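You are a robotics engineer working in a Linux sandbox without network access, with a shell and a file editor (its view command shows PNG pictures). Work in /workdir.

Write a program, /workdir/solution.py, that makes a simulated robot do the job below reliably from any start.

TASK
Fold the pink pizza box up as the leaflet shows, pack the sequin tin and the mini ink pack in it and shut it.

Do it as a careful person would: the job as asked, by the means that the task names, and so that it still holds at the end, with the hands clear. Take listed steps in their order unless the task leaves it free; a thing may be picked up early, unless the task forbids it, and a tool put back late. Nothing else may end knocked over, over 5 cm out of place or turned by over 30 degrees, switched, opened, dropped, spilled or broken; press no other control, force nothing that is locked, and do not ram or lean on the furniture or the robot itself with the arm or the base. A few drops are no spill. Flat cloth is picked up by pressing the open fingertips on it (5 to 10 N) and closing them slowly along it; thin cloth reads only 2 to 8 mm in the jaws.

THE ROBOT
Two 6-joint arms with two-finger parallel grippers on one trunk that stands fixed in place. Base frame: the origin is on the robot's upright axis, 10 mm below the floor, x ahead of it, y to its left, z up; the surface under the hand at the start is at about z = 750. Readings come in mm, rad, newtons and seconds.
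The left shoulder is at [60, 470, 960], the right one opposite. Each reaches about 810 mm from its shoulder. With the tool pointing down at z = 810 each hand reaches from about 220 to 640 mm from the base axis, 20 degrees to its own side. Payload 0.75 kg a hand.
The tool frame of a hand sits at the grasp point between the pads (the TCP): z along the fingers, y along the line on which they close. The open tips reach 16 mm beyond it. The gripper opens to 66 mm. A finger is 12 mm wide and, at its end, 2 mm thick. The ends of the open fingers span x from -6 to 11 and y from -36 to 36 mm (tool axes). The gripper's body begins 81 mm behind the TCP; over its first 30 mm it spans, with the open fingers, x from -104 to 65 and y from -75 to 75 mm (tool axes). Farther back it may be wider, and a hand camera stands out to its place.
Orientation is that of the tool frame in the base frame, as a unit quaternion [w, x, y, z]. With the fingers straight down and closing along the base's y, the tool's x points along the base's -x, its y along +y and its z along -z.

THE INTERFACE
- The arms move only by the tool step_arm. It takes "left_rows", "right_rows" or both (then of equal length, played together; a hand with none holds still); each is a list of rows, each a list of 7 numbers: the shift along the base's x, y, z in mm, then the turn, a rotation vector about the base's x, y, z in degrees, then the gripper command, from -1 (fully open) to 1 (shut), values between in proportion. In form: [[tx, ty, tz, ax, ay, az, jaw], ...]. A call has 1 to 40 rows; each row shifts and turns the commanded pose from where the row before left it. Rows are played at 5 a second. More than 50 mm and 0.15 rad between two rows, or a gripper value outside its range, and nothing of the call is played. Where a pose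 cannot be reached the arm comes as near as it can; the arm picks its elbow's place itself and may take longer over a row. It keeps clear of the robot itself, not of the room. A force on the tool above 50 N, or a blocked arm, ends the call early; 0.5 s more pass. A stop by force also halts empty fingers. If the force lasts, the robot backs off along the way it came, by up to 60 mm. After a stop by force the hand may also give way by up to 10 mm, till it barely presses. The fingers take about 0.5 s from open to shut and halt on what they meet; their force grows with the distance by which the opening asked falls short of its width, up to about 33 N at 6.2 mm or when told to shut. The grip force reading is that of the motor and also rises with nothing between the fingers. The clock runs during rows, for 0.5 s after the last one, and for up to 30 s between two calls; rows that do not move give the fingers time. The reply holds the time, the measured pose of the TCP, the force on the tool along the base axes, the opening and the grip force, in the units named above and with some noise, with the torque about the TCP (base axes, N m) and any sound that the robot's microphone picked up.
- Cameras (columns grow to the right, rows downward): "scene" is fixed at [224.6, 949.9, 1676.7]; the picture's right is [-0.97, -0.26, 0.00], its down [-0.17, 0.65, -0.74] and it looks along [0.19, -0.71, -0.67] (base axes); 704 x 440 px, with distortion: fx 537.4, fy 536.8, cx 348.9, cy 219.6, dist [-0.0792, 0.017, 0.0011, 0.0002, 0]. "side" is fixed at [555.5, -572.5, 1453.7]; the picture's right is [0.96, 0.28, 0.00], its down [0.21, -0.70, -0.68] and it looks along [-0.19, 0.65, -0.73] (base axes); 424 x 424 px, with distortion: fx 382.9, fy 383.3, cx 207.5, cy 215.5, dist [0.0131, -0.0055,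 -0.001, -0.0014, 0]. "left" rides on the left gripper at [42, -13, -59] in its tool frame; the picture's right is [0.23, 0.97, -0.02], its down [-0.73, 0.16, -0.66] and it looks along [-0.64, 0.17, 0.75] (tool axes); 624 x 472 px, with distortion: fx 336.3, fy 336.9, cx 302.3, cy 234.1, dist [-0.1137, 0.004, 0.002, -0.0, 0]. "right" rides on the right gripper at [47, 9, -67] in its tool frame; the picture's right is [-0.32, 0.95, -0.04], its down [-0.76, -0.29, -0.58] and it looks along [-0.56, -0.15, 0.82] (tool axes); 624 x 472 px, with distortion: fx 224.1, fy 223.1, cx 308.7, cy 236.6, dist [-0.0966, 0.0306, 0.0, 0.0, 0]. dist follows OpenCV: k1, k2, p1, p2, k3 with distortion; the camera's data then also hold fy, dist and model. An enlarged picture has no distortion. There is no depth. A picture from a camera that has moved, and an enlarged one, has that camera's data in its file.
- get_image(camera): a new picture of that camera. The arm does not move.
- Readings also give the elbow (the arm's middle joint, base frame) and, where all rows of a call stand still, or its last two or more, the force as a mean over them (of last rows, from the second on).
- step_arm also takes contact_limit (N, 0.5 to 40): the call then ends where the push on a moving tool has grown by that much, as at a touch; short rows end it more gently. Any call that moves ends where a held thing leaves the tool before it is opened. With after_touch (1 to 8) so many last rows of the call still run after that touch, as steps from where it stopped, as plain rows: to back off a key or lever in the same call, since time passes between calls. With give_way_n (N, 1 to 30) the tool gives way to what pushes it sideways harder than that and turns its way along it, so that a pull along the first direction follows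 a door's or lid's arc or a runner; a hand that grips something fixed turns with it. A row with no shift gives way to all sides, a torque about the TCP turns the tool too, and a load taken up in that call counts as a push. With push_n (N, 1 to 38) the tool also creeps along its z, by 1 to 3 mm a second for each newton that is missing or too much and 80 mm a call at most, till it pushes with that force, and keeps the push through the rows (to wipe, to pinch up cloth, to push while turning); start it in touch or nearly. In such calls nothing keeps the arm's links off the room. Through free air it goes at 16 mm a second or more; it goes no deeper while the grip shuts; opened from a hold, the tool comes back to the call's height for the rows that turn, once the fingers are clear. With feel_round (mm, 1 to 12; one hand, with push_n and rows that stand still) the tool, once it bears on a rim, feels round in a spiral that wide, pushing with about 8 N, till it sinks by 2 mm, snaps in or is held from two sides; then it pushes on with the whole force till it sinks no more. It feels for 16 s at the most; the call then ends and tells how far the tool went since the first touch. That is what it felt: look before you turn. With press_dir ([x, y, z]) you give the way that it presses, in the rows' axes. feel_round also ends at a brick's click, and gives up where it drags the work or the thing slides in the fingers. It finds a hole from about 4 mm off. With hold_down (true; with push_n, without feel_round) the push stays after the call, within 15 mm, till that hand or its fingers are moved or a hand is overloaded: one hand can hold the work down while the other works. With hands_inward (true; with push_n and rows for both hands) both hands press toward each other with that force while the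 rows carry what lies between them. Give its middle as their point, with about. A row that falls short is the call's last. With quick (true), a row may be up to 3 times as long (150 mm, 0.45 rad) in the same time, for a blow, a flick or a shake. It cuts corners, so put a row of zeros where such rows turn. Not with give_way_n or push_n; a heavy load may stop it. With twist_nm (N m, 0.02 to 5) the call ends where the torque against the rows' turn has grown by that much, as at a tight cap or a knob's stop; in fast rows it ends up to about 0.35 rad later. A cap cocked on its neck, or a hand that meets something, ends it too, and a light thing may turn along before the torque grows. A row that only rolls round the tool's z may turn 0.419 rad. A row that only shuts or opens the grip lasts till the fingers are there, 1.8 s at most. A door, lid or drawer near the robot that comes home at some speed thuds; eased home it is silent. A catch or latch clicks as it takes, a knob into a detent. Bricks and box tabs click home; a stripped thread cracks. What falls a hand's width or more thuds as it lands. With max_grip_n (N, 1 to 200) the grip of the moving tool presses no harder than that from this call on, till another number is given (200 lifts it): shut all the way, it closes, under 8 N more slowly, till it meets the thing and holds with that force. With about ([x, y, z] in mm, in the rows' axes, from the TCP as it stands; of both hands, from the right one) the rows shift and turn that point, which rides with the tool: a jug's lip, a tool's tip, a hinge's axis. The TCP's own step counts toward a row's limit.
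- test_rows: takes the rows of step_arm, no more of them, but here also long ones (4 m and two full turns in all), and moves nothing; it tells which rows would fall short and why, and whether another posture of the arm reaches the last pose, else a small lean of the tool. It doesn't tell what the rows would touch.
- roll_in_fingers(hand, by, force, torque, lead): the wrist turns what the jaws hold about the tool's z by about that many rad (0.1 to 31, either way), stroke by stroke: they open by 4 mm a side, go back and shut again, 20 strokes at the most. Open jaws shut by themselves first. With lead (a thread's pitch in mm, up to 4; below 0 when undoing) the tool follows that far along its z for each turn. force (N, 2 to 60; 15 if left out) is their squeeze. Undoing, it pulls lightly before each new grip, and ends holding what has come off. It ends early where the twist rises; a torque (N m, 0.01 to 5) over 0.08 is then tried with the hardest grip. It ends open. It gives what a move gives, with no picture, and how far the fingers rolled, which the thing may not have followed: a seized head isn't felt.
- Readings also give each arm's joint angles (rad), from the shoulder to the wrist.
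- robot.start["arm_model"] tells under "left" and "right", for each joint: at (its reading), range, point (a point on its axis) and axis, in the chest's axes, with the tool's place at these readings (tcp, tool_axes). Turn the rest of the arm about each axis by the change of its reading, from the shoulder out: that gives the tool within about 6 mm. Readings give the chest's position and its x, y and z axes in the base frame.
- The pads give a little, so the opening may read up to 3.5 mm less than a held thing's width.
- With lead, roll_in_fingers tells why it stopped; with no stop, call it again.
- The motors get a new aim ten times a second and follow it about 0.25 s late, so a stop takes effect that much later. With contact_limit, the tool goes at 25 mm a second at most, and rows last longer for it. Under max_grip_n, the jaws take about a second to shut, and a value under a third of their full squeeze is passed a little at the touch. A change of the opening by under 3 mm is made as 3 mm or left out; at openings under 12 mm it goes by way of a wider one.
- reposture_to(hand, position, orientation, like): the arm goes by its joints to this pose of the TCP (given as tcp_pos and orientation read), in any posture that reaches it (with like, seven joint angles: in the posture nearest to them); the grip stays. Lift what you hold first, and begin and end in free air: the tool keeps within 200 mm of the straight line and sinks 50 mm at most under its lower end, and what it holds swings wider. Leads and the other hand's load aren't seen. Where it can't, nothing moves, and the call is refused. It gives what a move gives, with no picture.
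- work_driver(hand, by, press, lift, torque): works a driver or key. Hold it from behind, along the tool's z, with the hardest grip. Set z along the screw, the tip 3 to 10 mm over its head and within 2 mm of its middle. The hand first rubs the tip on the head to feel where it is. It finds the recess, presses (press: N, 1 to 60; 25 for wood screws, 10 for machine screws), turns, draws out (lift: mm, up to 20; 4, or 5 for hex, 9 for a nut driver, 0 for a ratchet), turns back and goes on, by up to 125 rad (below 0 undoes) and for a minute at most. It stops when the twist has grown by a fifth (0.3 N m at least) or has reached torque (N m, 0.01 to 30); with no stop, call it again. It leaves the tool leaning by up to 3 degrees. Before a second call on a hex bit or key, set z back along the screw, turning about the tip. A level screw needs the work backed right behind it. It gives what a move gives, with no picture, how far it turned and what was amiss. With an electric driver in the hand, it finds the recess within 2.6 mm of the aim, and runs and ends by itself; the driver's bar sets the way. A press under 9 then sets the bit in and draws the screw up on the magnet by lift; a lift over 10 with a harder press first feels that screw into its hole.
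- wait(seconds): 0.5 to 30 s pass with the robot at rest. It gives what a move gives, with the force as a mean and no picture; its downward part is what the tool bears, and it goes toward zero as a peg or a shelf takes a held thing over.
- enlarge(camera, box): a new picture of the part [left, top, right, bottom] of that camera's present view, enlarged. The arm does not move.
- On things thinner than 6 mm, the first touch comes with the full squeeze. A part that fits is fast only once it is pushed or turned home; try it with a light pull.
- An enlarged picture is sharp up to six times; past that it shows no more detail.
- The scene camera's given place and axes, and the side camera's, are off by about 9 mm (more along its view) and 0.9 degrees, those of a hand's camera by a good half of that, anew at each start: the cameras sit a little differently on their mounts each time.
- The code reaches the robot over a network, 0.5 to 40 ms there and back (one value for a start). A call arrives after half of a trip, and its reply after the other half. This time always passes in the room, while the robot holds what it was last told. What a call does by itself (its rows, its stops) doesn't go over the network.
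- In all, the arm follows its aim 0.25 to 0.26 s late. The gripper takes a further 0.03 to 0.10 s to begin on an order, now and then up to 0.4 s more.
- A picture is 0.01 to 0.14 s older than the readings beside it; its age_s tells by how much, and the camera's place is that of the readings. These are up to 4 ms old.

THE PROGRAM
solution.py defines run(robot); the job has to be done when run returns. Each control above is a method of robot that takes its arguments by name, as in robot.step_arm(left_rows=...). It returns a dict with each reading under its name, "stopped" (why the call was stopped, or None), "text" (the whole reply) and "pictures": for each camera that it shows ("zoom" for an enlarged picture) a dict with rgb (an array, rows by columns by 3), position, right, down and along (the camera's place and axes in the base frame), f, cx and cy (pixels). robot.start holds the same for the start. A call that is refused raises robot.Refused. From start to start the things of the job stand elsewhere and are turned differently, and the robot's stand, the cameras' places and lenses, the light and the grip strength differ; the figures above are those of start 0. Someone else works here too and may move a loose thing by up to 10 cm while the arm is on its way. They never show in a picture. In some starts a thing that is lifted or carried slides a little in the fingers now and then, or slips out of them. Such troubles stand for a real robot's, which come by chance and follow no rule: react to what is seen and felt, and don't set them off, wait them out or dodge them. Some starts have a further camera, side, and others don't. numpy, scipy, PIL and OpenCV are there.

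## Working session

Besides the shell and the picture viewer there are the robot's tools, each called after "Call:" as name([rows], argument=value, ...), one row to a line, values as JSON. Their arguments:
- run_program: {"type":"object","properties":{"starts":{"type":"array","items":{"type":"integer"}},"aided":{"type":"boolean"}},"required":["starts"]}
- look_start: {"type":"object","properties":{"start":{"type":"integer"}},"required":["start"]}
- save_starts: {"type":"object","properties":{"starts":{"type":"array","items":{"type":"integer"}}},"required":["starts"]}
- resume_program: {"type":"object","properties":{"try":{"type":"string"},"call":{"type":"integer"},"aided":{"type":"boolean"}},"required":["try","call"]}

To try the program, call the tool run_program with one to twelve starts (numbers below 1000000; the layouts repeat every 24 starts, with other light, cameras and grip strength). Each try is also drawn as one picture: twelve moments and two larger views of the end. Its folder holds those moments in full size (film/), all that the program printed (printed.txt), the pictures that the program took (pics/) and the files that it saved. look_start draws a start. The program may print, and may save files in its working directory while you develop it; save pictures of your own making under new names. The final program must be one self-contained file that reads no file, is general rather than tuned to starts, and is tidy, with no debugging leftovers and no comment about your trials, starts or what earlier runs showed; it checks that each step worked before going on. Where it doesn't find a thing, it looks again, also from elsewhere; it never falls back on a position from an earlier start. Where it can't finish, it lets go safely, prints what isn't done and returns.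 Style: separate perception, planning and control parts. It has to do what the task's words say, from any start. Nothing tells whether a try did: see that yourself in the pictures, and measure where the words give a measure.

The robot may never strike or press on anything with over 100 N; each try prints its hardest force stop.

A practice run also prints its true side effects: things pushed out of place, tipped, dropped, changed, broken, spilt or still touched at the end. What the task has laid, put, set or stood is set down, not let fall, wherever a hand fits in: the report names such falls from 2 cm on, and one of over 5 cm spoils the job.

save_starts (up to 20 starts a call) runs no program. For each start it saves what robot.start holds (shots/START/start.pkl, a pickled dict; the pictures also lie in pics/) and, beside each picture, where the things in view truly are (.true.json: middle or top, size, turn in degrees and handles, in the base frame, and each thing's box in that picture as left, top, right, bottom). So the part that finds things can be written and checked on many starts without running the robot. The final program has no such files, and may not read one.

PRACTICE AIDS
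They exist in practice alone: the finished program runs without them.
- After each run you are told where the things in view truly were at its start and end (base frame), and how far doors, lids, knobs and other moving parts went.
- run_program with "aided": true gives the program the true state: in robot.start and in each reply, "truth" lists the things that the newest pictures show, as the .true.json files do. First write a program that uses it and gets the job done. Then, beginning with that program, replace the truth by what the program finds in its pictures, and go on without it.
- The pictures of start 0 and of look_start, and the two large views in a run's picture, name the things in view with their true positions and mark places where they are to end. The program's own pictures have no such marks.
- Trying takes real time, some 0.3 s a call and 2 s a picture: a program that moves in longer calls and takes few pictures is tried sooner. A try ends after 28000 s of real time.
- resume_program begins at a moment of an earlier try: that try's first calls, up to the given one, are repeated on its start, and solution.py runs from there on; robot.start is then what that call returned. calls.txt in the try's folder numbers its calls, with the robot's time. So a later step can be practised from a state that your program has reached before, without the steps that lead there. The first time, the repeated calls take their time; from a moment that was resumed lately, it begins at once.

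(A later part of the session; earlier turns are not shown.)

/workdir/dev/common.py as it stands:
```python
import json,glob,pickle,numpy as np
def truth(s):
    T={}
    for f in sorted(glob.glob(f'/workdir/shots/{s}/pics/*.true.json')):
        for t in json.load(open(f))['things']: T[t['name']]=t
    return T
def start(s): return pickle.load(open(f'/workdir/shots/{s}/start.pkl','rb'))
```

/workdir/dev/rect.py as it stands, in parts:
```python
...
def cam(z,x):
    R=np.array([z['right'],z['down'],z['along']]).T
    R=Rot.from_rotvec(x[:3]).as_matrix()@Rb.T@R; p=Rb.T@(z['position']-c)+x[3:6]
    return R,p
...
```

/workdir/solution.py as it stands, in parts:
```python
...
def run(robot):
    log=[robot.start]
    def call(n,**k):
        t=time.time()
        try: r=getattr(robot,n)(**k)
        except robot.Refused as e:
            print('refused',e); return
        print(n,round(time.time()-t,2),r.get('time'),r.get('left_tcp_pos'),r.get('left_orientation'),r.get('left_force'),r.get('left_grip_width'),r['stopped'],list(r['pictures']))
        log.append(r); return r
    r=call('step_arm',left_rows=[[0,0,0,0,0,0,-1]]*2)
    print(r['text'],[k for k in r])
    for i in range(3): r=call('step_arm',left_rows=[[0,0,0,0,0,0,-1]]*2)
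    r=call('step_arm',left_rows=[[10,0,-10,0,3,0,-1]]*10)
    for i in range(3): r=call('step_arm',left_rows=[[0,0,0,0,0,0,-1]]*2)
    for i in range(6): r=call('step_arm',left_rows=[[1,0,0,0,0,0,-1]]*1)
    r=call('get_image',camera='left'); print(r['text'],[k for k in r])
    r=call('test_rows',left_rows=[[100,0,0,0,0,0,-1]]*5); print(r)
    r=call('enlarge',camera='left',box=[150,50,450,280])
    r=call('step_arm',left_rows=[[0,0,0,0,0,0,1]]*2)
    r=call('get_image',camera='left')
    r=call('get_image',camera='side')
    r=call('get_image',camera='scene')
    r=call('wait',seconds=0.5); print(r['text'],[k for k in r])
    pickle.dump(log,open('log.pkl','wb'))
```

View /workdir/dev/a.png

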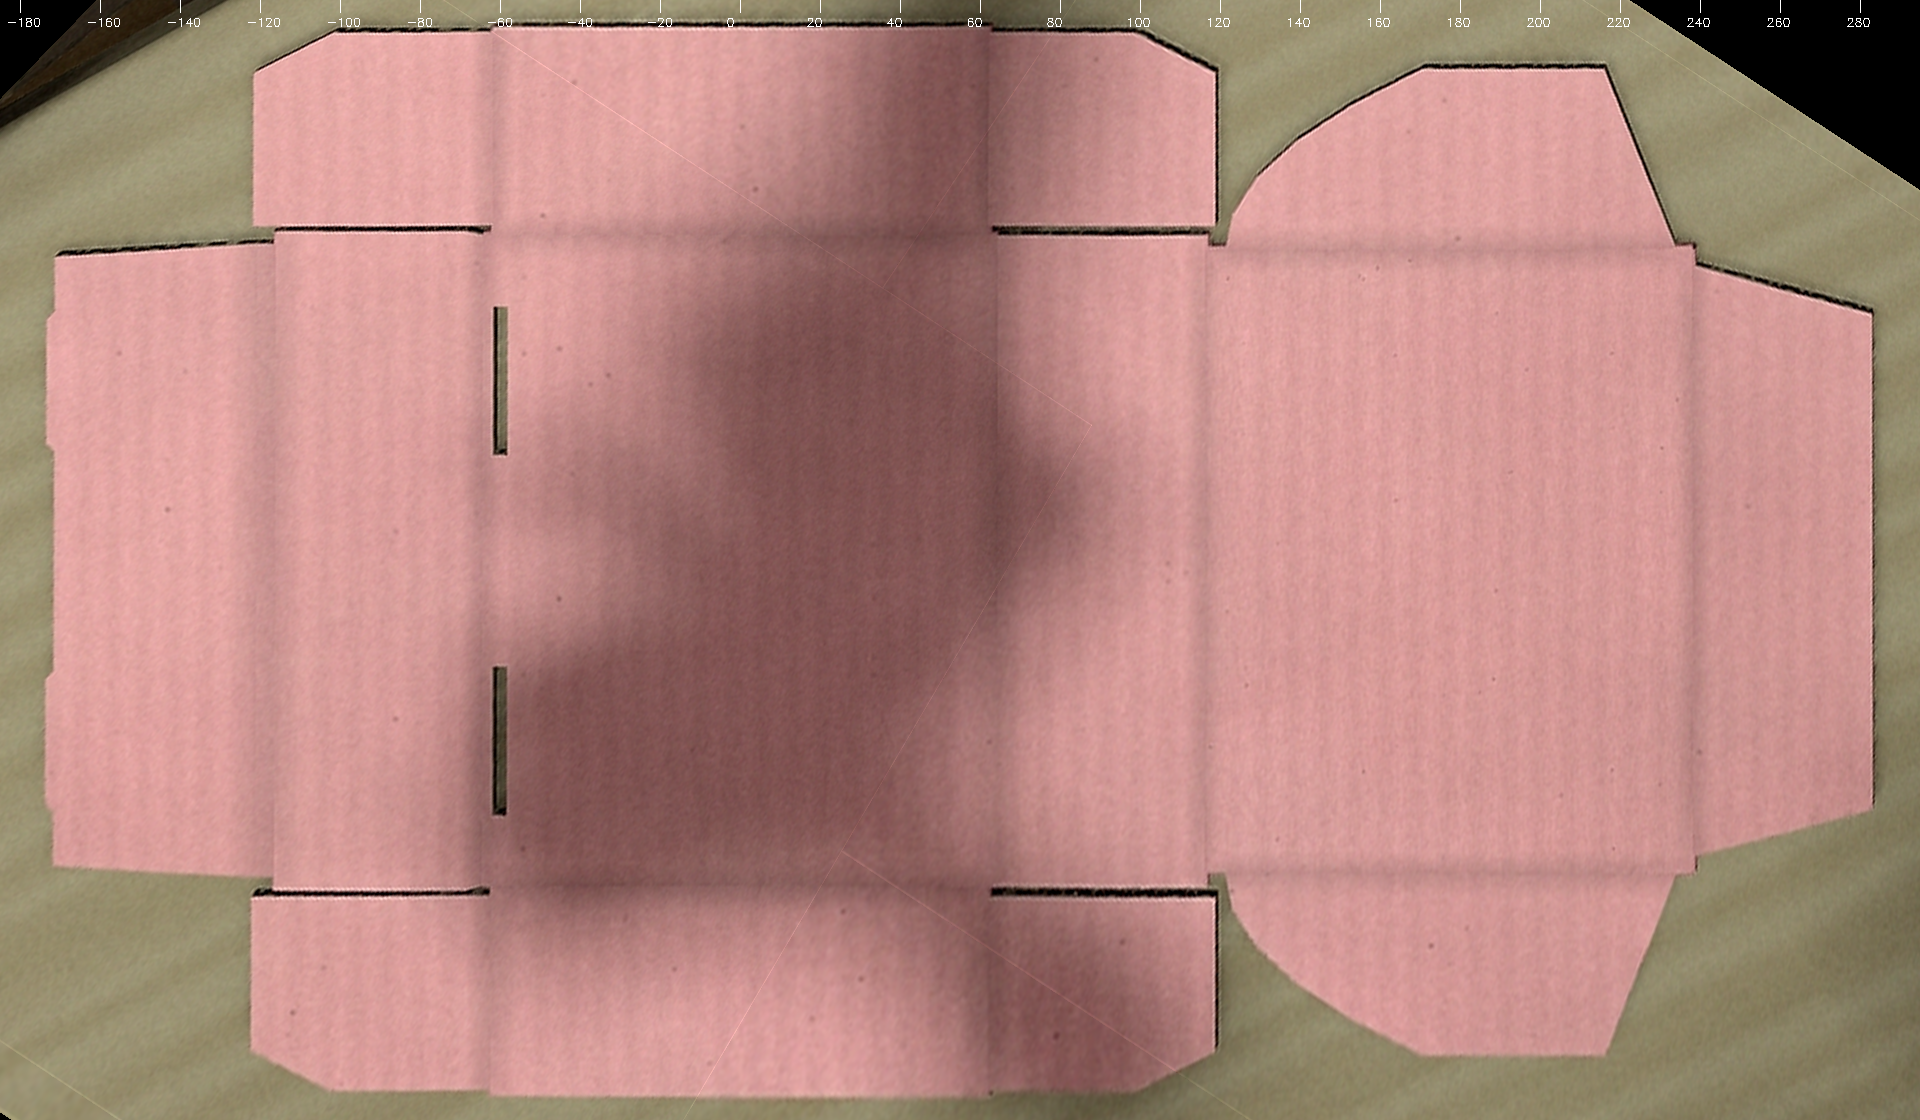

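```bash
mkdir -p /workdir/src && cd /workdir
cat > src/a_base.py <<'E'
import cv2
import numpy as np
from scipy.optimize import least_squares
from scipy.spatial.transform import Rotation

X, Y, Z = np.eye(3)


def rot(axis, degrees):
    return Rotation.from_rotvec(np.asarray(axis, float) * np.radians(degrees)).as_matrix()


def exp(v):
    return cv2.Rodrigues(np.asarray(v, float))[0]


def log(R):
    return Rotation.from_matrix(R).as_rotvec()


def unit(v):
    v = np.asarray(v, float)
    return v / np.linalg.norm(v)


def pose(R=np.eye(3), p=(0, 0, 0)):
    T = np.eye(4)
    T[:3, :3], T[:3, 3] = R, p
    return T


def inv(T):
    return pose(T[:3, :3].T, -T[:3, :3].T @ T[:3, 3])


def apply(T, P):
    return np.asarray(P, float) @ T[:3, :3].T + T[:3, 3]


def ry(a):
    c, s = np.cos(a), np.sin(a)
    return np.array([[c, 0, s], [0, 1, 0], [-s, 0, c]])


def rz(a):
    c, s = np.cos(a), np.sin(a)
    return np.array([[c, -s, 0], [s, c, 0], [0, 0, 1]])

SHOULDER = {'left': np.array([60., 470, 960]), 'right': np.array([60., -470, 960])}
UPPER = np.array([59.55, 0, 300.])

def joints(r, hand):
    q = np.delete(np.array(r[hand + '_joint angles']), 2)
    if hand == 'left': q[[0, 3, 5]] *= -1
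    return q

def fk(hand, q, full=False):
    R1 = rz(q[0]); R2 = R1 @ ry(q[1]); R3 = R2 @ ry(q[2]); R4 = R3 @ rz(q[3]); R5 = R4 @ ry(q[4]); R6 = R5 @ rz(q[5])
    s = SHOULDER[hand]; e = s + R2 @ UPPER; w = e + 300 * R3[:, 2]
    T = pose(R6, w + 200 * R6[:, 2])
    if full: return T, np.array([s, s, e, w, w, w]), np.array([Z, R1[:, 1], R1[:, 1], R3[:, 2], R4[:, 1], R5[:, 2]])
    return T

def ik(hand, T):
    w = T[:3, 3] - 200 * T[:3, 2] - SHOULDER[hand]
    d = np.linalg.norm(w); a = np.linalg.norm(UPPER); off = np.arctan2(UPPER[0], UPPER[2])
    c = (d * d - a * a - 300 ** 2) / (2 * a * 300)
    if abs(c) > 1: return None
    e = np.arccos(c); q0 = np.arctan2(w[1], w[0])
    q1 = np.arctan2(np.hypot(*w[:2]), w[2]) - np.arctan2(300 * np.sin(e), a + 300 * c) - off
    q2 = e + off
    M = (rz(q0) @ ry(q1 + q2)).T @ T[:3, :3]
    return np.array([q0, q1, q2, np.arctan2(M[1, 2], M[0, 2]), np.arccos(np.clip(M[2, 2], -1, 1)), np.arctan2(M[2, 1], -M[2, 0])])

def read_pose(r, hand):
    w, x, y, z = r[hand + '_orientation']
    return pose(Rotation.from_quat([x, y, z, w]).as_matrix(), r[hand + '_tcp_pos'])

def tool(z, y):
    z = unit(z); y = unit(np.asarray(y, float) - z * np.dot(y, z))
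    return np.array([np.cross(y, z), y, z]).T
DOWN = tool(-Z, Y)
E
cat > src/x_lib.py <<'E'
import pickle
np.set_printoptions(precision=1,suppress=True,linewidth=200)
class Rig:
    def __init__(s,robot):
        s.robot=robot; s.r=robot.start; s.log=[('start',{},robot.start,None)]
        if 'left_tcp_pos' not in s.r: s.r=robot.wait(seconds=0.5)
        s.cmd={h:read_pose(s.r,h) for h in SHOULDER}
        s.jaw={h:float(np.clip(1-s.r[h+'_grip_width']/33,-1,1)) for h in SHOULDER}
        s.T={}; s.upd(robot.start)
    def upd(s,r):
        s.fresh=[]
        for t in r.get('truth',[]): n=t['name'].replace('pink pizza box ',''); s.T[n]=t; s.fresh.append(n)
    def call(s,n,**k):
        r=getattr(s.robot,n)(**k); s.upd(r)
        if 'left_tcp_pos' in r: s.r=r
        if r['stopped']: print('STOPPED',r['stopped'])
        s.log.append((n,k,r,{h:s.cmd[h].copy() for h in s.cmd})); return r
    def meas(s,h): return read_pose(s.r,h)
    def rows(s,h,path,jaw,v,w):
        rows=[]
        if jaw is not None: s.jaw[h]=1-jaw/33
        for T in path:
            C=s.cmd[h]; dp=T[:3,3]-C[:3,3]; dr=np.degrees(log(T[:3,:3]@C[:3,:3].T))
            n=int(np.ceil(max(np.linalg.norm(dp)/v,np.linalg.norm(dr)/w,1e-6)))
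            if ik(h,T) is None: print('UNREACHABLE',h,T[:3,3])
            rows+=[[*map(float,dp/n),*map(float,dr/n),s.jaw[h]]]*n; s.cmd[h]=T.copy()
        return rows
    def go(s,h,path,jaw=None,v=25,w=7,**k):
        if isinstance(path,np.ndarray): path=[path]
        rows=s.rows(h,path,jaw,v,w)
        for i in range(0,len(rows),40): r=s.call('step_arm',**{h+'_rows':rows[i:i+40]},**k)
        return r
    def by(s,h,d,**k): return s.go(h,pose(p=d)@s.cmd[h],**k)
    def show(s,h,tag=''):
        M=s.meas(h);C=s.cmd[h]
        print(len(s.log)-1,tag,h,'at',M[:3,3],'err',M[:3,3]-C[:3,3],np.degrees(log(M[:3,:3]@C[:3,:3].T)),'F',np.array(s.r[h+'_force']),'w',s.r[h+'_grip_width'])
    def state(s,tag=''):
        b=s.T['pink pizza box']
        ab=lambda n:''.join(w[0] for w in n.split()).upper()
        print(len(s.log)-1,tag,'box',b['centre'],b['yaw'],b['tilt'],' '.join(f"{ab(n)}={t['now']:.0f}" for n,t in sorted(s.T.items()) if 'now' in t and n in s.fresh and abs(t['now'])>.5))
    def pic(s,c): return s.call('get_image',camera=c)['pictures'][c]
    def zoom(s,c,p,r):
        P=s.cams[c] if hasattr(s,'cams') and c in s.cams else None
        if P is None:
            P=s.pic(c); s.cams=dict(getattr(s,'cams',{}),**{c:P})
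        d=np.array([P['right'],P['down'],P['along']])@(np.array(p)-P['position']); u=d[:2]/d[2]; u=u*(1+P['dist'][0]*u@u)*P['f']+[P['cx'],P['cy']]; k=r*P['f']/d[2]
        H,W=P['rgb'].shape[:2]; a=k*W/H
        return s.call('enlarge',camera=c,box=[int(max(0,u[0]-a)),int(max(0,u[1]-k)),int(min(W,u[0]+a)),int(min(H,u[1]+k))])['pictures']['zoom']
    def box(s):
        b=s.T['pink pizza box']; return pose(rot(Z,b['yaw']),b['centre'])
def tip(p,R): return pose(R,np.asarray(p,float)-16*R[:,2])
def run(robot):
    g=Rig(robot)
    try: main(g)
    finally: pickle.dump(g.log,open('log.pkl','wb')); print('.'*1500)
E
cat > dev/x.sh <<'E'
#!/bin/sh
# usage: x.sh < experiment
cd /workdir; (cat src/a_base.py src/x_lib.py; cat) > solution.py
E
chmod +x dev/x.sh
python3 -c "
import sys; sys.path+=['dev','src']
from common import *; from a_base import *
for s in (0,2,7):
  r=start(s)
  for h in SHOULDER:
    q=joints(r,h);T=read_pose(r,h);print((fk(h,q)-T)[:3].round(3).ravel()[[0,1,2,3,7,11]],(ik(h,T)-q).round(3))
"
dev/x.sh <<'E'
def main(g):
    B=g.box()
    rng=np.random.default_rng(0)
    for h,sg in (('left',1),('right',-1)):
        n=0
        while n<22:
            yaw=rng.uniform(-100,100)-sg*30
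            R=rot(unit([*rng.normal(size=2),0]),rng.uniform(0,35))@rot(Z,yaw)@DOWN
            hgt=rng.uniform(130,230); d=R@[-.55,0,.83]
            if d[2]>-.7: continue
            p=apply(B,[rng.uniform(-60,60),rng.uniform(-30,110)+sg*40,0])+d*(hgt+60)/d[2]-R@[45,0,-62]
            T=pose(R,p); q=ik(h,T)
            if q is None or q[2]<.6 or abs(q[5])>2.6 or p[0]<270 or p[0]>470 or q[4]>2.1: continue
            g.go(h,T); g.show(h); g.pic(h); n+=1
            if n%8==0: g.by(h,[0,0,0]); g.show(h,'zero')
        p=apply(B,[20,0,120])
        if h=='left':
          for yaw in (0,-45,-90):
            for jaw in (66,0):
                g.go(h,[pose(rot(Z,yaw)@DOWN,p)]*4,jaw=jaw); g.show(h)
                for c in ('scene','side'): g.zoom(c,p+[0,0,50],110)
                g.pic(h)
        g.go(h,pose(DOWN,[300,sg*380,1000]),jaw=66)
E
```

```text
[ 0.     0.002 -0.003 -0.403 -0.131 -0.147] [-0.    -0.     0.     0.003 -0.001 -0.002]
[ 0.     0.    -0.003 -0.129 -0.125 -0.582] [ 0.    -0.002  0.    -0.001 -0.002  0.   ]
[ 0.    -0.001 -0.002  0.047  0.216 -0.492] [-0.    -0.001  0.    -0.    -0.001  0.   ]
[ 0.    -0.001 -0.002  0.026  0.115 -0.914] [-0.001 -0.001 -0.001  0.002  0.001 -0.   ]
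[-0.    -0.     0.001  0.076  0.03  -0.332] [ 0.     0.002 -0.004 -0.001  0.003 -0.   ]
[ 0.    -0.002 -0.002 -0.046 -0.283 -0.661] [ 0.001 -0.001 -0.001 -0.    -0.     0.003]
```

Call:
run_program(starts=[7], aided=true)

```text
start 7: the program ran to its end; ended at 140 s after 120 calls; force stops 0; side effects: none; picture: runs/005_start7/film.png
truly, at the start (base frame, mm): pink pizza box middle [365.0, 43.0, 741.0], turned -3.0 degrees; sequin tin middle [318.0, -362.0, 756.0], turned -56.0 degrees; pink pizza box inside top [365.0, 45.0, 742.0], turned -3.0 degrees; mini ink pack middle [277.0, -282.0, 756.0], turned 89.0 degrees; small project board middle [292.0, -316.0, 744.0], turned 12.0 degrees; pink pizza box left side middle [258.0, 50.0, 741.0], turned to -0.0 degrees (shut 90.0, open 0.0); pink pizza box left front ear middle [253.0, -42.0, 741.0], turned to -0.0 degrees (shut 90.0, open 0.0); pink pizza box front wall middle [359.0, -47.0, 741.0], turned to -0.0 degrees (shut 90.0, open 0.0); pink pizza box left back ear middle [263.0, 139.0, 741.0], turned to 0.0 degrees (shut 90.0, open 0.0); pink pizza box wall top middle [358.0, -76.0, 741.0], turned to -0.0 degrees (shut 90.0, open 0.0); pink pizza box back wall middle [370.0, 134.0, 741.0], turned to -0.0 degrees (shut 90.0, open 0.0); pink pizza box inner wall middle [356.0, -103.0, 741.0], turned to 0.0 degrees (shut 90.0, open 0.0); pink pizza box right side middle [471.0, 37.0, 741.0], turned to -0.0 degrees (shut 90.0, open 0.0); pink pizza box right front ear middle [466.0, -54.0, 741.0], turned to -0.0 degrees (shut 90.0, open 0.0); pink pizza box left lid wing middle [278.0, 230.0, 741.0], turned to 0.0 degrees (shut 90.0, open 0.0); teal dotty washi roll middle [311.0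, -610.0, 747.0], turned -123.0 degrees
truly, at the end (base frame, mm): pink pizza box middle [365.0, 43.0, 741.0], turned -3.0 degrees; sequin tin middle [318.0, -362.0, 756.0], turned -56.0 degrees; pink pizza box inside top [365.0, 45.0, 742.0], turned -3.0 degrees; mini ink pack middle [277.0, -282.0, 756.0], turned 89.0 degrees; small project board middle [292.0, -316.0, 744.0], turned 12.0 degrees; pink pizza box lid flap middle [380.0, 303.0, 741.0], turned to 0.0 degrees (shut 90.0, open 0.0); pink pizza box left lid wing middle [278.0, 230.0, 741.0], turned to 0.0 degrees (shut 90.0, open 0.0); pink pizza box lid middle [375.0, 221.0, 741.0], turned to 0.0 degrees (shut 90.0, open 0.0); purple dotty washi roll middle [225.0, -587.0, 747.0], turned -58.0 degrees; teal dotty washi roll middle [311.0, -610.0, 747.0], turned -123.0 degrees; pink pizza box right lid wing middle [472.0, 218.0, 741.0], turned to 0.0 degrees (shut 90.0, open 0.0); pink pizza box left back ear middle [263.0, 139.0, 741.0], turned to 0.0 degrees (shut 90.0, open 0.0); pink pizza box back wall middle [370.0, 134.0, 741.0], turned to -0.0 degrees (shut 90.0, open 0.0); pink pizza box inner wall middle [356.0, -103.0, 741.0], turned to 0.0 degrees (shut 90.0, open 0.0); grey tub middle [605.0, -394.0, 780.0], turned -99.0 degrees; tea towel middle [607.0, -412.0, 767.0], its own corners [[589.0, -368.0, 745.0], [698.0, -390.0, 751.0], [709.0, -454.0, 824.0], [507.0, -512.0, 752.0]], 23% lying open
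truly, parts that move: pink pizza box left side turns from 90 (shut) to 0 (open) degrees: -0 at the start, -0 to -0 on the way, -0 at the end; pink pizza box left front ear turns from 90 (shut) to 0 (open) degrees: -0 at the start, -0 to -0 on the way, -0 at the end; pink pizza box front wall turns from 90 (shut) to 0 (open) degrees: -0 at the start, -0 to -0 on the way, -0 at the end; pink pizza box left back ear turns from 90 (shut) to 0 (open) degrees: 0 at the start, 0 to 0 on the way, 0 at the end; pink pizza box wall top turns from 90 (shut) to 0 (open) degrees: -0 at the start, -0 to -0 on the way, -0 at the end; pink pizza box back wall turns from 90 (shut) to 0 (open) degrees: -0 at the start, -0 to -0 on the way, -0 at the end; pink pizza box inner wall turns from 90 (shut) to 0 (open) degrees: 0 at the start, 0 to 0 on the way, 0 at the end; pink pizza box right side turns from 90 (shut) to 0 (open) degrees: -0 at the start, -0 to -0 on the way, -0 at the end
-20.6 901.3] err [-0.3 -2.5  1.5] [-0.2  0.1  0.2] F [-10.8 -18.   -2.9] w 66.1
103  right at [327.3 -43.2 880.8] err [ -1.2  -3.1 -17.9] [-1.7  1.7 -0.5] F [ 9.1 15.1 -1.8] w 66.1
105  right at [313.7 -64.9 944.2] err [ -1.6   0.2 -14.7] [-1.7  1.4  0.4] F [ 9.6 13.7  2.3] w 66.1
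107 zero right at [313.3 -65.1 944. ] err [ -2.    0.  -14.9] [-1.7  1.6  0.3] F [10.4 14.1  0.9] w 66.1
108  right at [412.8 -65.4 880.9] err [-4.8 -2.7  0.6] [-0.5  1.5 -0.1] F [-11.9 -12.7  -0.9] w 66.1
110  right at [289.9 -65.  873.9] err [ -1.2  -3.9 -12.5] [-1.6  0.6  0.1] F [ 8.   9.  -3.5] w 66.1
112  right at [358.1 -73.1 919.6] err [-2.6 -2.1  0.8] [ 0.3  0.7 -0.4] F [ -9.3 -13.8  -2.2] w 66.1
114  right at [405.8 -57.3 881.3] err [-4.7 -2.9  1.3] [-0.4  1.  -0. ] F [ -7.6 -10.1  -0.2] w 66.1
116  right at [ 402.2 -120.1  872.2] err [ -1.5  -0.4 -15. ] [-1.4  1.7  0.1] F [11.1 11.7 -2. ] w 66.1
118  right at [ 340.3 -130.6  893.7] err [ -1.1   0.2 -10.1] [-1.2  1.9  0.2] F [ 6.1 10.1 -2.4] w 66.1
............................................................................................................................................................................................................................................................................................................................................................................................................................................................................................................................................................................................................................................................................................................................................................................................................................................................................................................................................................................................................................................................................................................................................................................................................................................................................................................................................................................................................................................................................................................................................................
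```

```bash
cd /workdir && sed -i "s/; print('.'\*1500)//" src/x_lib.py && head -20 runs/005_start7/printed.txt; cat > dev/mont.py <<'E'
import sys,glob,cv2,numpy as np,os
# mont.py run pattern cols width [slice]
run=sorted(glob.glob(f'/workdir/runs/{sys.argv[1]}*'))[-1]
fs=sorted(sum([glob.glob(f'{run}/pics/*{p}*.png') if '/' not in p else glob.glob(f'{run}/{p}') for p in sys.argv[2].split(',')],[]))
if len(sys.argv)>5: fs=eval('fs['+sys.argv[5]+']') if ':' in sys.argv[5] else [fs[int(i)] for i in sys.argv[5].split(',')]
c=int(sys.argv[3]);w=int(sys.argv[4]);h=w*3//4
ims=[]
for f in fs:
    a=cv2.imread(f); s=min(w/a.shape[1],h/a.shape[0]); a=cv2.resize(a,None,fx=s,fy=s,interpolation=cv2.INTER_AREA)[:h,:w]
    o=np.zeros((h,w,3),np.uint8);o[:a.shape[0],:a.shape[1]]=a; cv2.putText(o,os.path.basename(f)[:-4],(3,14),0,.5,(0,255,255));ims.append(o)
while len(ims)%c: ims.append(ims[0]*0)
cv2.imwrite('/workdir/dev/a.png',np.vstack([np.hstack(ims[i:i+c]) for i in range(0,len(ims),c)]))
E
python3 dev/mont.py 005 zoom 4 480
```

```text
1  left at [285.6 142.6 948.5] err [-2.4  0.9 -1.4] [0.7 0.5 0.2] F [ 6.9 -9.5  0.7] w 66.1
3  left at [375.4 196.1 932.9] err [-3.5  4.3  5.4] [-0.4  0.8  0.8] F [-11.4   6.5  -1.9] w 66.1
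5  left at [279.4  40.7 932.2] err [-2.1  6.8  1.4] [ 1.2 -0.4  0.4] F [-3.4  7.5 -1.7] w 66.1
7  left at [341.4  87.  906.9] err [-3.4  3.2  5.2] [-0.7  0.4  0.2] F [-9.4 11.9 -2.2] w 66.1
9  left at [327.  135.4 887.2] err [-0.5 -0.5  7.7] [-1.1  0.5  0.8] F [ 0.1 -0.5  3.1] w 66.1
11  left at [327.1 264.1 931.6] err [-0.8 -0.8  2.2] [0.6 2.9 0.6] F [ 6.8 -6.7  0.9] w 66.1
13  left at [307.2 169.1 946.2] err [-3.8  7.2  6.3] [ 0.2 -0.1  0. ] F [-4.3  5.5 -0.6] w 66.1
15  left at [448.7 164.5 876.8] err [-3.2  4.1  5.7] [0.8 1.7 1.4] F [-4.9  5.7  2.6] w 66.1
17 zero left at [449.1 164.5 876.7] err [-2.8  4.1  5.6] [0.8 1.7 1.2] F [-6.6  8.   1.3] w 66.1
18  left at [332.6 160.3 866.8] err [-1.9  4.1 -1.3] [0.7 0.7 0.1] F [ 9.4 -6.  -1.8] w 66.1
20  left at [311.8 113.5 908.1] err [-1.8  5.   6.2] [ 0.2 -0.7  0.1] F [-6.2  9.6 -2.3] w 66.1
22  left at [312.6 115.3 905. ] err [-0.6  3.   6.9] [-0.6  0.9  0.9] F [-8.  14.9 -1.5] w 66.1
24  left at [298.   32.6 898.1] err [-0.5  3.2 -9.9] [ 2.4  0.4 -0.2] F [  7.2 -13.   -1. ] w 66.1
26  left at [324.8  15.1 943.5] err [ -1.1   2.  -12.1] [ 2.8  0.5 -0.2] F [-1.7  2.1 -4.9] w 66.1
28  left at [357.8 233.1 951.7] err [ 0.4 -3.  -0.7] [0.  1.8 0.3] F [ 9.  -8.1 -0.6] w 66.1
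30  left at [422.8 238.  918.5] err [-1.1  0.3  9.7] [0.3 1.7 0.1] F [-0.5  0.   2.9] w 66.1
32  left at [361.6 112.5 879.1] err [2.  3.5 4.8] [-0.3  0.1 -0.5] F [-7.9 12.8 -1.6] w 66.1
34 zero left at [361.6 112.1 879.1] err [2.  3.1 4.8] [-0.3  0.1 -0.4] F [-9.6 13.2 -1. ] w 66.1
35  left at [379.6 124.6 912.7] err [-0.1 -0.6 -9.5] [1.4 2.3 0.4] F [  7.9 -12.6  -0.1] w 66.1
37  left at [318.3  77.2 878.2] err [1.1 3.2 4.8] [ 0.2  0.6 -0.2] F [-6.8 11.6  1.1] w 66.1
```

View /workdir/dev/a.png

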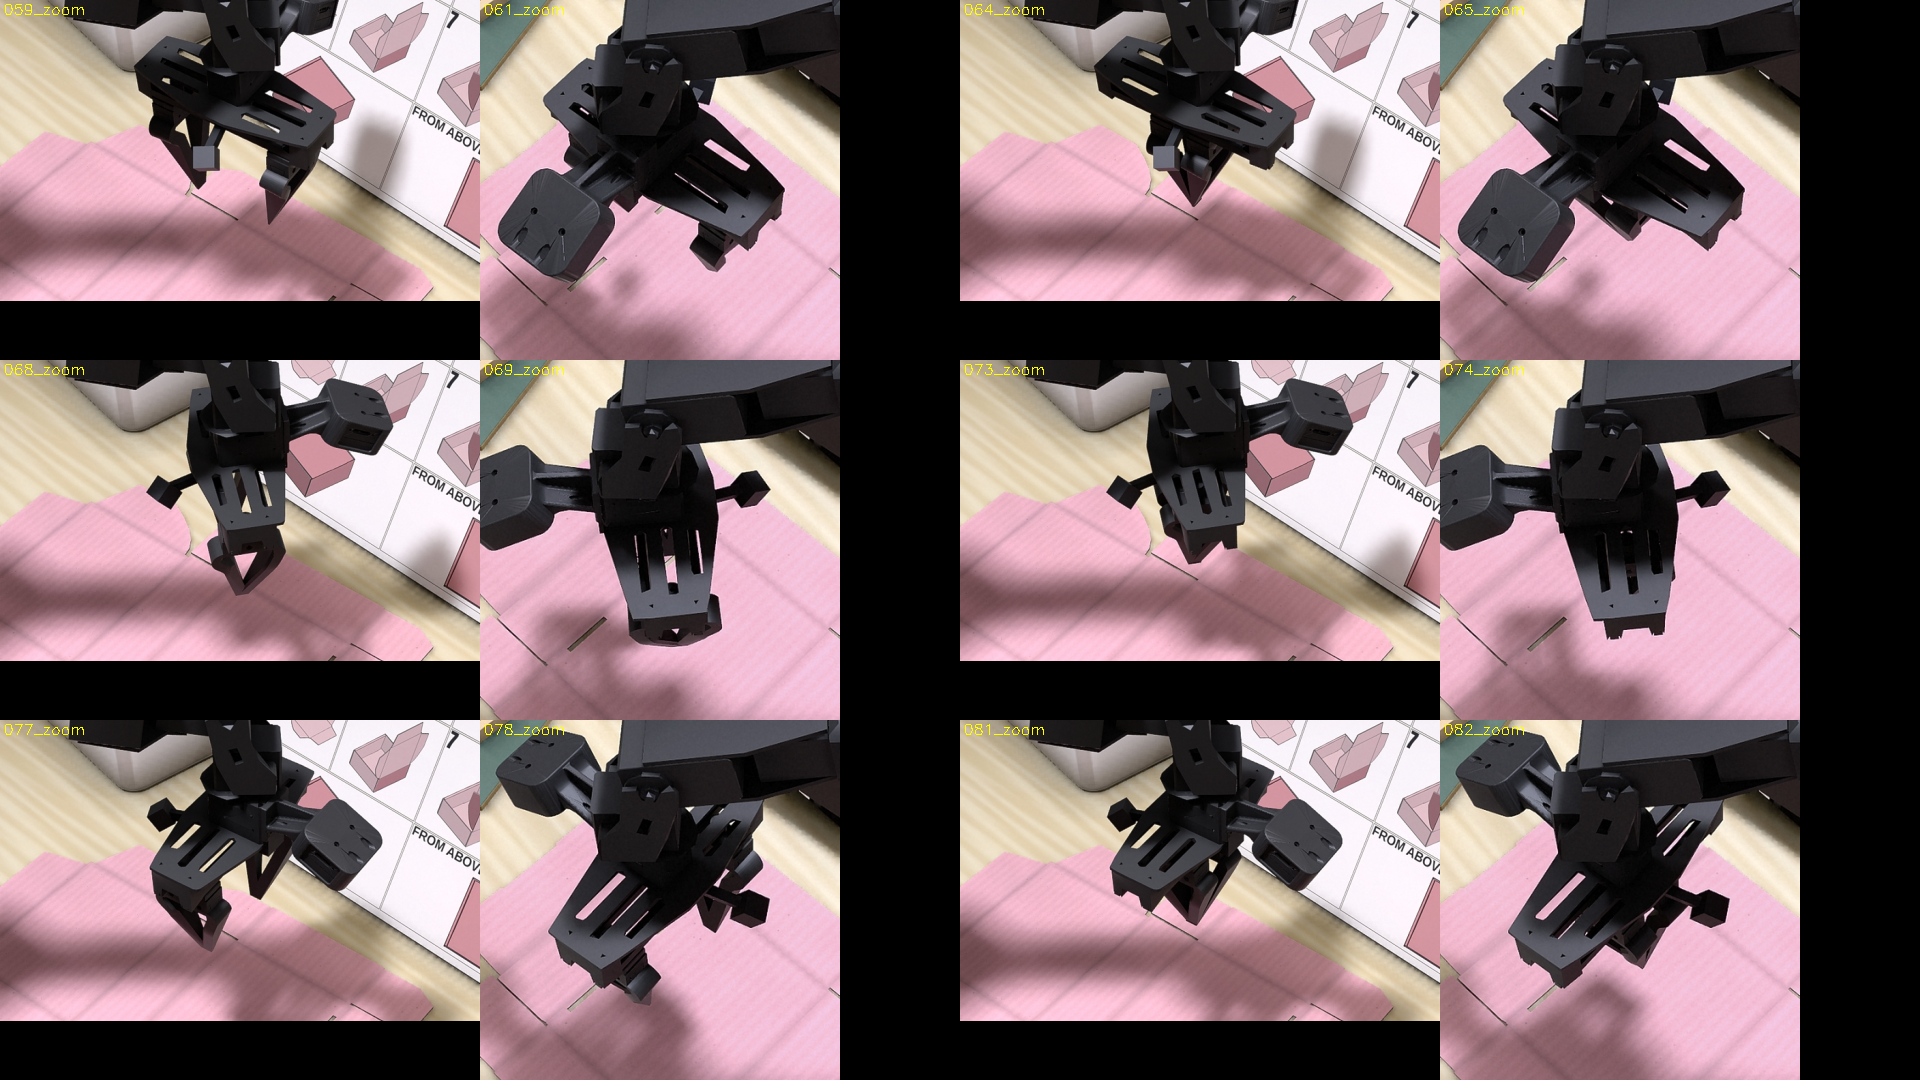

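```bash
cd /workdir/dev && cat >> common.py <<'E'
import sys; sys.path.append('/workdir/src')
np.set_printoptions(precision=2,suppress=True,linewidth=200)
def loadlog(n): return pickle.load(open(sorted(glob.glob(f'/workdir/runs/{n}*'))[-1]+'/log.pkl','rb'))
E
cat > j1.py <<'E'
from common import *; from a_base import *
L=loadlog('005')
prev={h:joints(L[0][2],h) for h in SHOULDER}
for n,k,r,c in L[1:]:
    if n!='step_arm': continue
    h='left' if 'left_rows' in k else 'right'
    q=joints(r,h); qc=ik(h,c[h]); T,P,A=fk(h,q,True)
    J=np.vstack([np.cross(A,T[:3,3]-P).T/1000,A.T]); tau=J.T@np.r_[r[h+'_force'],r[h+'_ft_torque']]
    print(h[0],'dq',np.degrees(q-prev[h]).round().astype(int),'err',np.degrees(q-qc).round(1),'tau',tau.round(1)); prev[h]=q
E
python3 j1.py | awk 'NR<22||(NR>30&&NR<46)'
cat > col.py <<'E'
from common import *; import cv2
ims=[]
for s in range(24):
    for c in ('scene','left'):
        a=cv2.GaussianBlur(start(s)['pictures'][c]['rgb'].astype('f4'),(0,0),1)+8
        l=np.log(a); f=0.45*l[...,0]+0.55*l[...,2]-l[...,1]
        o=cv2.applyColorMap(np.clip(128+f*500,0,255).astype('u1'),cv2.COLORMAP_JET)
        ims.append(cv2.resize(o,(240,170)))
cv2.imwrite('a.png',np.vstack([np.hstack(ims[i:i+8]) for i in range(0,48,8)]))
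E
python3 col.py
```

```text
l dq [  7 -23  61  -1 -37  10] err [-0.2  0.2 -0.1  0.   0.7 -0.4] tau [ 0.1 -0.1 -3.4  0.1 -2.1  0. ]
l dq [ 22  16 -18 -15  20  66] err [ 0.6 -1.1  1.1 -0.8  0.5 -0. ] tau [-1.   0.9  3.7  0.2  2.1 -0. ]
l dq [ -30  -13   19   17  -47 -147] err [-0.3 -0.8  0.8  1.7  1.  -1.5] tau [ 0.2  1.   3.1 -0.   1.7 -0. ]
l dq [ 10  21 -31  -3  44  97] err [ 0.2 -1.5  1.7 -0.7 -0.5  0.2] tau [-0.2  1.6  4.3 -0.1  2.6 -0. ]
l dq [ 4  3  2 -3 11 50] err [ 0.5 -0.9  0.1 -1.2  0.4 -0. ] tau [-0.  -1.7 -1.1 -0.1 -0.1 -0. ]
l dq [  7 -33  40  13 -26  32] err [ 0.7  1.3 -2.1 -1.7  3.2  1.4] tau [-0.3 -0.3 -3.  -0.  -1.6 -0. ]
l dq [  -7    3   -7  -12   -4 -109] err [ 0.1 -1.7  1.2  0.2  0.7  0.2] tau [0.  0.6 2.6 0.2 1.7 0. ]
l dq [  0  40 -46  30  29 140] err [ 0.4  0.2 -1.3 -0.9  2.8  0.7] tau [ 0.9 -0.4  1.5 -0.   1.9 -0. ]
l dq [0 0 0 0 0 0] err [ 0.4  0.2 -1.3 -0.9  2.7  0.9] tau [ 1.2  0.5  2.5 -0.   2.3 -0. ]
l dq [  10  -34   58  -59  -52 -109] err [ 0.2 -0.1  0.3  0.6  0.7 -0.5] tau [ 1.1 -0.1 -3.4 -0.2 -1.9  0.1]
l dq [-16   6 -22  30  23 -76] err [-0.1 -1.5  1.   0.7  0.2 -0.5] tau [ 0.2  1.3  4.   0.1  2.  -0. ]
l dq [ -7  20 -27  17  37  95] err [ 0.6 -1.1  0.4 -1.1  0.6  0.2] tau [ 0.9  1.3  4.1 -0.3  2.5  0. ]
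l dq [  -1   -7    8  -12  -29 -107] err [-0.2  1.6 -0.7  0.8  1.4 -0.2] tau [ 0.1 -0.2 -3.7  0.  -2.8  0. ]
l dq [ 0 -1 -7  3  1 -6] err [-0.4  1.9 -0.9  0.9  1.7 -0.1] tau [-0.3  2.4  2.  -0.3  0.4  0. ]
l dq [ 23 -20  30  -5   3 150] err [ 0.3  1.4 -1.6 -1.2  1.8  0.4] tau [-0.3 -0.  -3.5 -0.2 -2.6 -0. ]
l dq [  6   4   1   1 -16  46] err [ 0.3  0.  -2.  -0.8  3.6  0.7] tau [-0.1 -0.9 -0.4  0.   0.4  0. ]
l dq [ -20   23  -29    5   27 -107] err [ 0.4 -0.8  0.6 -0.   0.   1.1] tau [ 1.   1.7  4.2  0.2  2.5 -0. ]
l dq [0 0 0 0 0 0] err [ 0.4 -0.8  0.4 -0.   0.1  1. ] tau [ 0.5  1.5  4.4 -0.   2.7  0. ]
l dq [ -2 -10  12  13 -13  71] err [ 0.4  2.3 -1.9 -1.3  2.   1.1] tau [-1.2 -0.4 -3.9  0.1 -2.6 -0. ]
l dq [ -5   7  -6 -11   4 -64] err [ 0.5 -0.5 -0.1 -0.4  1.   1. ] tau [ 0.3  0.8  3.9 -0.1  2.9  0. ]
l dq [ -7   9 -24  13  28  18] err [ 0.5 -0.2 -0.5 -0.8  0.4  0.5] tau [ 1.4  2.   4.2 -0.3  2.8  0. ]
l dq [ 32 -60  58   0   2 -58] err [-0.1  1.1 -2.1 -0.6  1.1  0.7] tau [-0.1 -0.2 -2.9 -0.1 -2.1  0. ]
r dq [ 29  27 -11  12 -16 -46] err [-0.4 -0.6  1.   0.2  0.3  0.1] tau [ 0.3  0.9  3.6 -0.4  2.3  0. ]
r dq [  1  32 -47  16  17 120] err [ 0.1 -0.4  1.  -1.   0.1 -0. ] tau [ 1.9  1.8  4.6 -0.4  4.1 -0. ]
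r dq [ -16  -11   19  -10    1 -133] err [-0.1  2.3 -0.3  0.8  0.5  0.2] tau [-1.  -0.5 -4.3  0.3 -3.3 -0. ]
r dq [ 39   7   1 -42 -20   4] err [-0.4  0.1  0.1  1.5  0.4 -1.2] tau [-1.4  1.   4.1  0.4  3.2  0. ]
r dq [-21 -20  23  36  -5  -5] err [ 0.3  2.  -0.7 -0.   0.3 -0.2] tau [ 0.2 -0.1 -3.9  0.3 -2.9 -0. ]
r dq [ 5  2 -5  9  4 76] err [-0.2 -0.5  0.6 -0.4  0.2 -0. ] tau [ 0.9  0.   2.6 -0.2  2.1 -0.1]
r dq [ 14  14 -22 -30  16 -20] err [-0.3 -0.4  0.7  0.5 -0.3 -0.2] tau [-0.2  2.   4.6  0.3  2.9  0. ]
r dq [  4  18 -25   0   1 111] err [ 0.2  1.3 -2.2 -0.6  2.3 -0.5] tau [-0.9  2.9  5.1  0.1  4.1 -0. ]
r dq [0 0 0 0 0 0] err [ 0.2  1.3 -2.3 -0.6  2.3 -0.2] tau [-0.7  2.8  5.   0.1  4.1 -0.1]
r dq [ -10  -36   62    7  -32 -136] err [ 0.   1.5 -0.3  0.1  0.7  0. ] tau [ 0.5  0.1 -3.7  0.  -2.3 -0. ]
r dq [ -1  15 -28   7  18  37] err [ 0.2 -1.   1.4 -0.3 -0.3 -0.2] tau [ 0.7  1.7  4.4  0.   2.7 -0. ]
r dq [-13   1   6   0  -4 -91] err [ 0.1  2.2 -0.6  0.6  1.   0.2] tau [-0.3 -0.3 -3.6  0.1 -2.6  0.1]
r dq [ 17  -4   4 -11  -8  38] err [-0.3  1.7  0.4  1.   0.4 -1. ] tau [-0.3  2.1  2.1  0.1  0.6  0. ]
r dq [ -9   5 -21   0  21 -37] err [ 0.1 -0.3  0.4  0.8  0.5  0.1] tau [-0.7  1.8  4.4  0.1  2.9  0. ]
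```

View /workdir/dev/a.png

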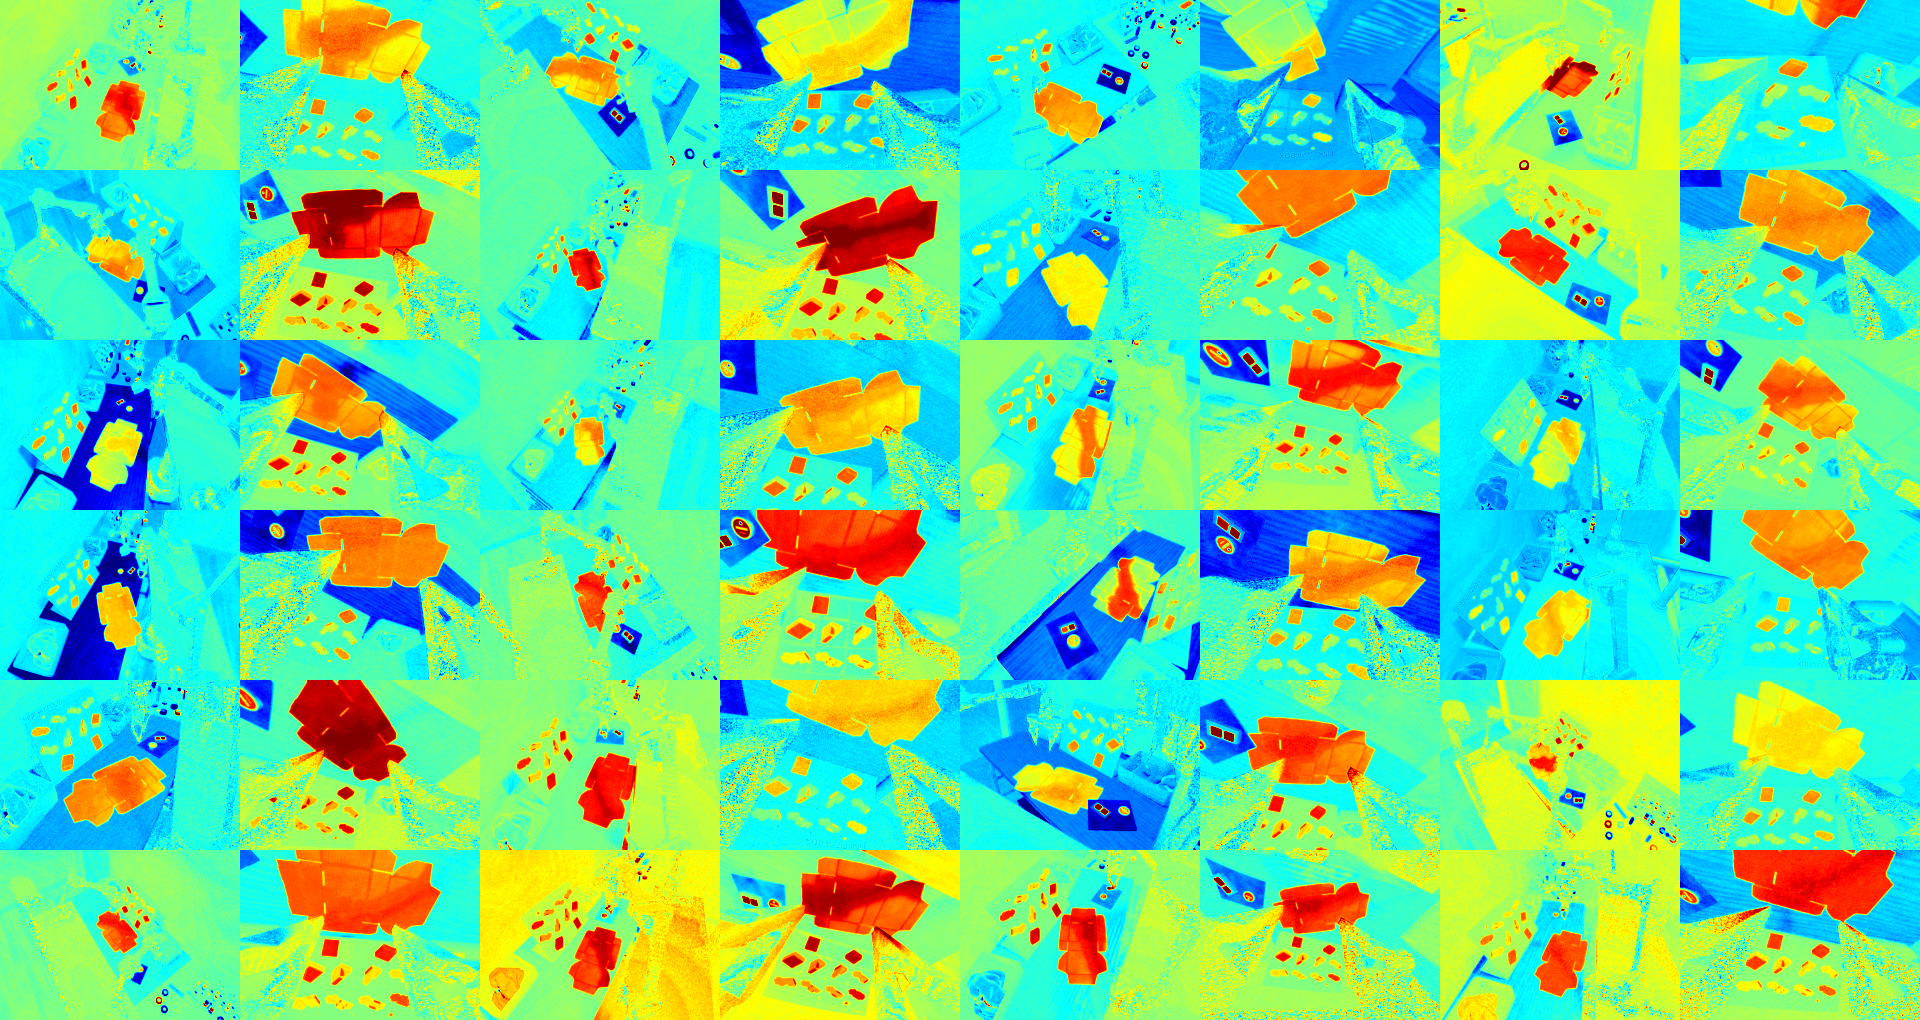

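```bash
cd /workdir && dev/x.sh <<'E'
def main(g):
    B=g.box(); h='left'
    g.go(h,tip(apply(B,[0,60,60]),DOWN),jaw=0)
    for d in ([0,0,3],[0,0,-3],[3,0,0],[-3,0,0],[0,3,0],[0,-3,0]):
        for i in range(7): g.by(h,d)
    g.call('wait',seconds=3)
    g.by(h,[0,0,-30])
    for i in range(16): g.by(h,[0,0,-4])
    g.pic(h)
    for i in range(14): g.by(h,[0,0,4])
    g.by(h,[0,0,-50],v=4,contact_limit=4)
    g.by(h,[0,0,0]);g.by(h,[0,0,0])
    g.go(h,[g.cmd[h]]*10,push_n=6)
    g.by(h,[0,0,0])
    g.go(h,[g.cmd[h]]*10,push_n=6,hold_down=True)
    g.call('wait',seconds=1)
    g.by(h,[0,0,30])
E
```

```text
(no output)
```

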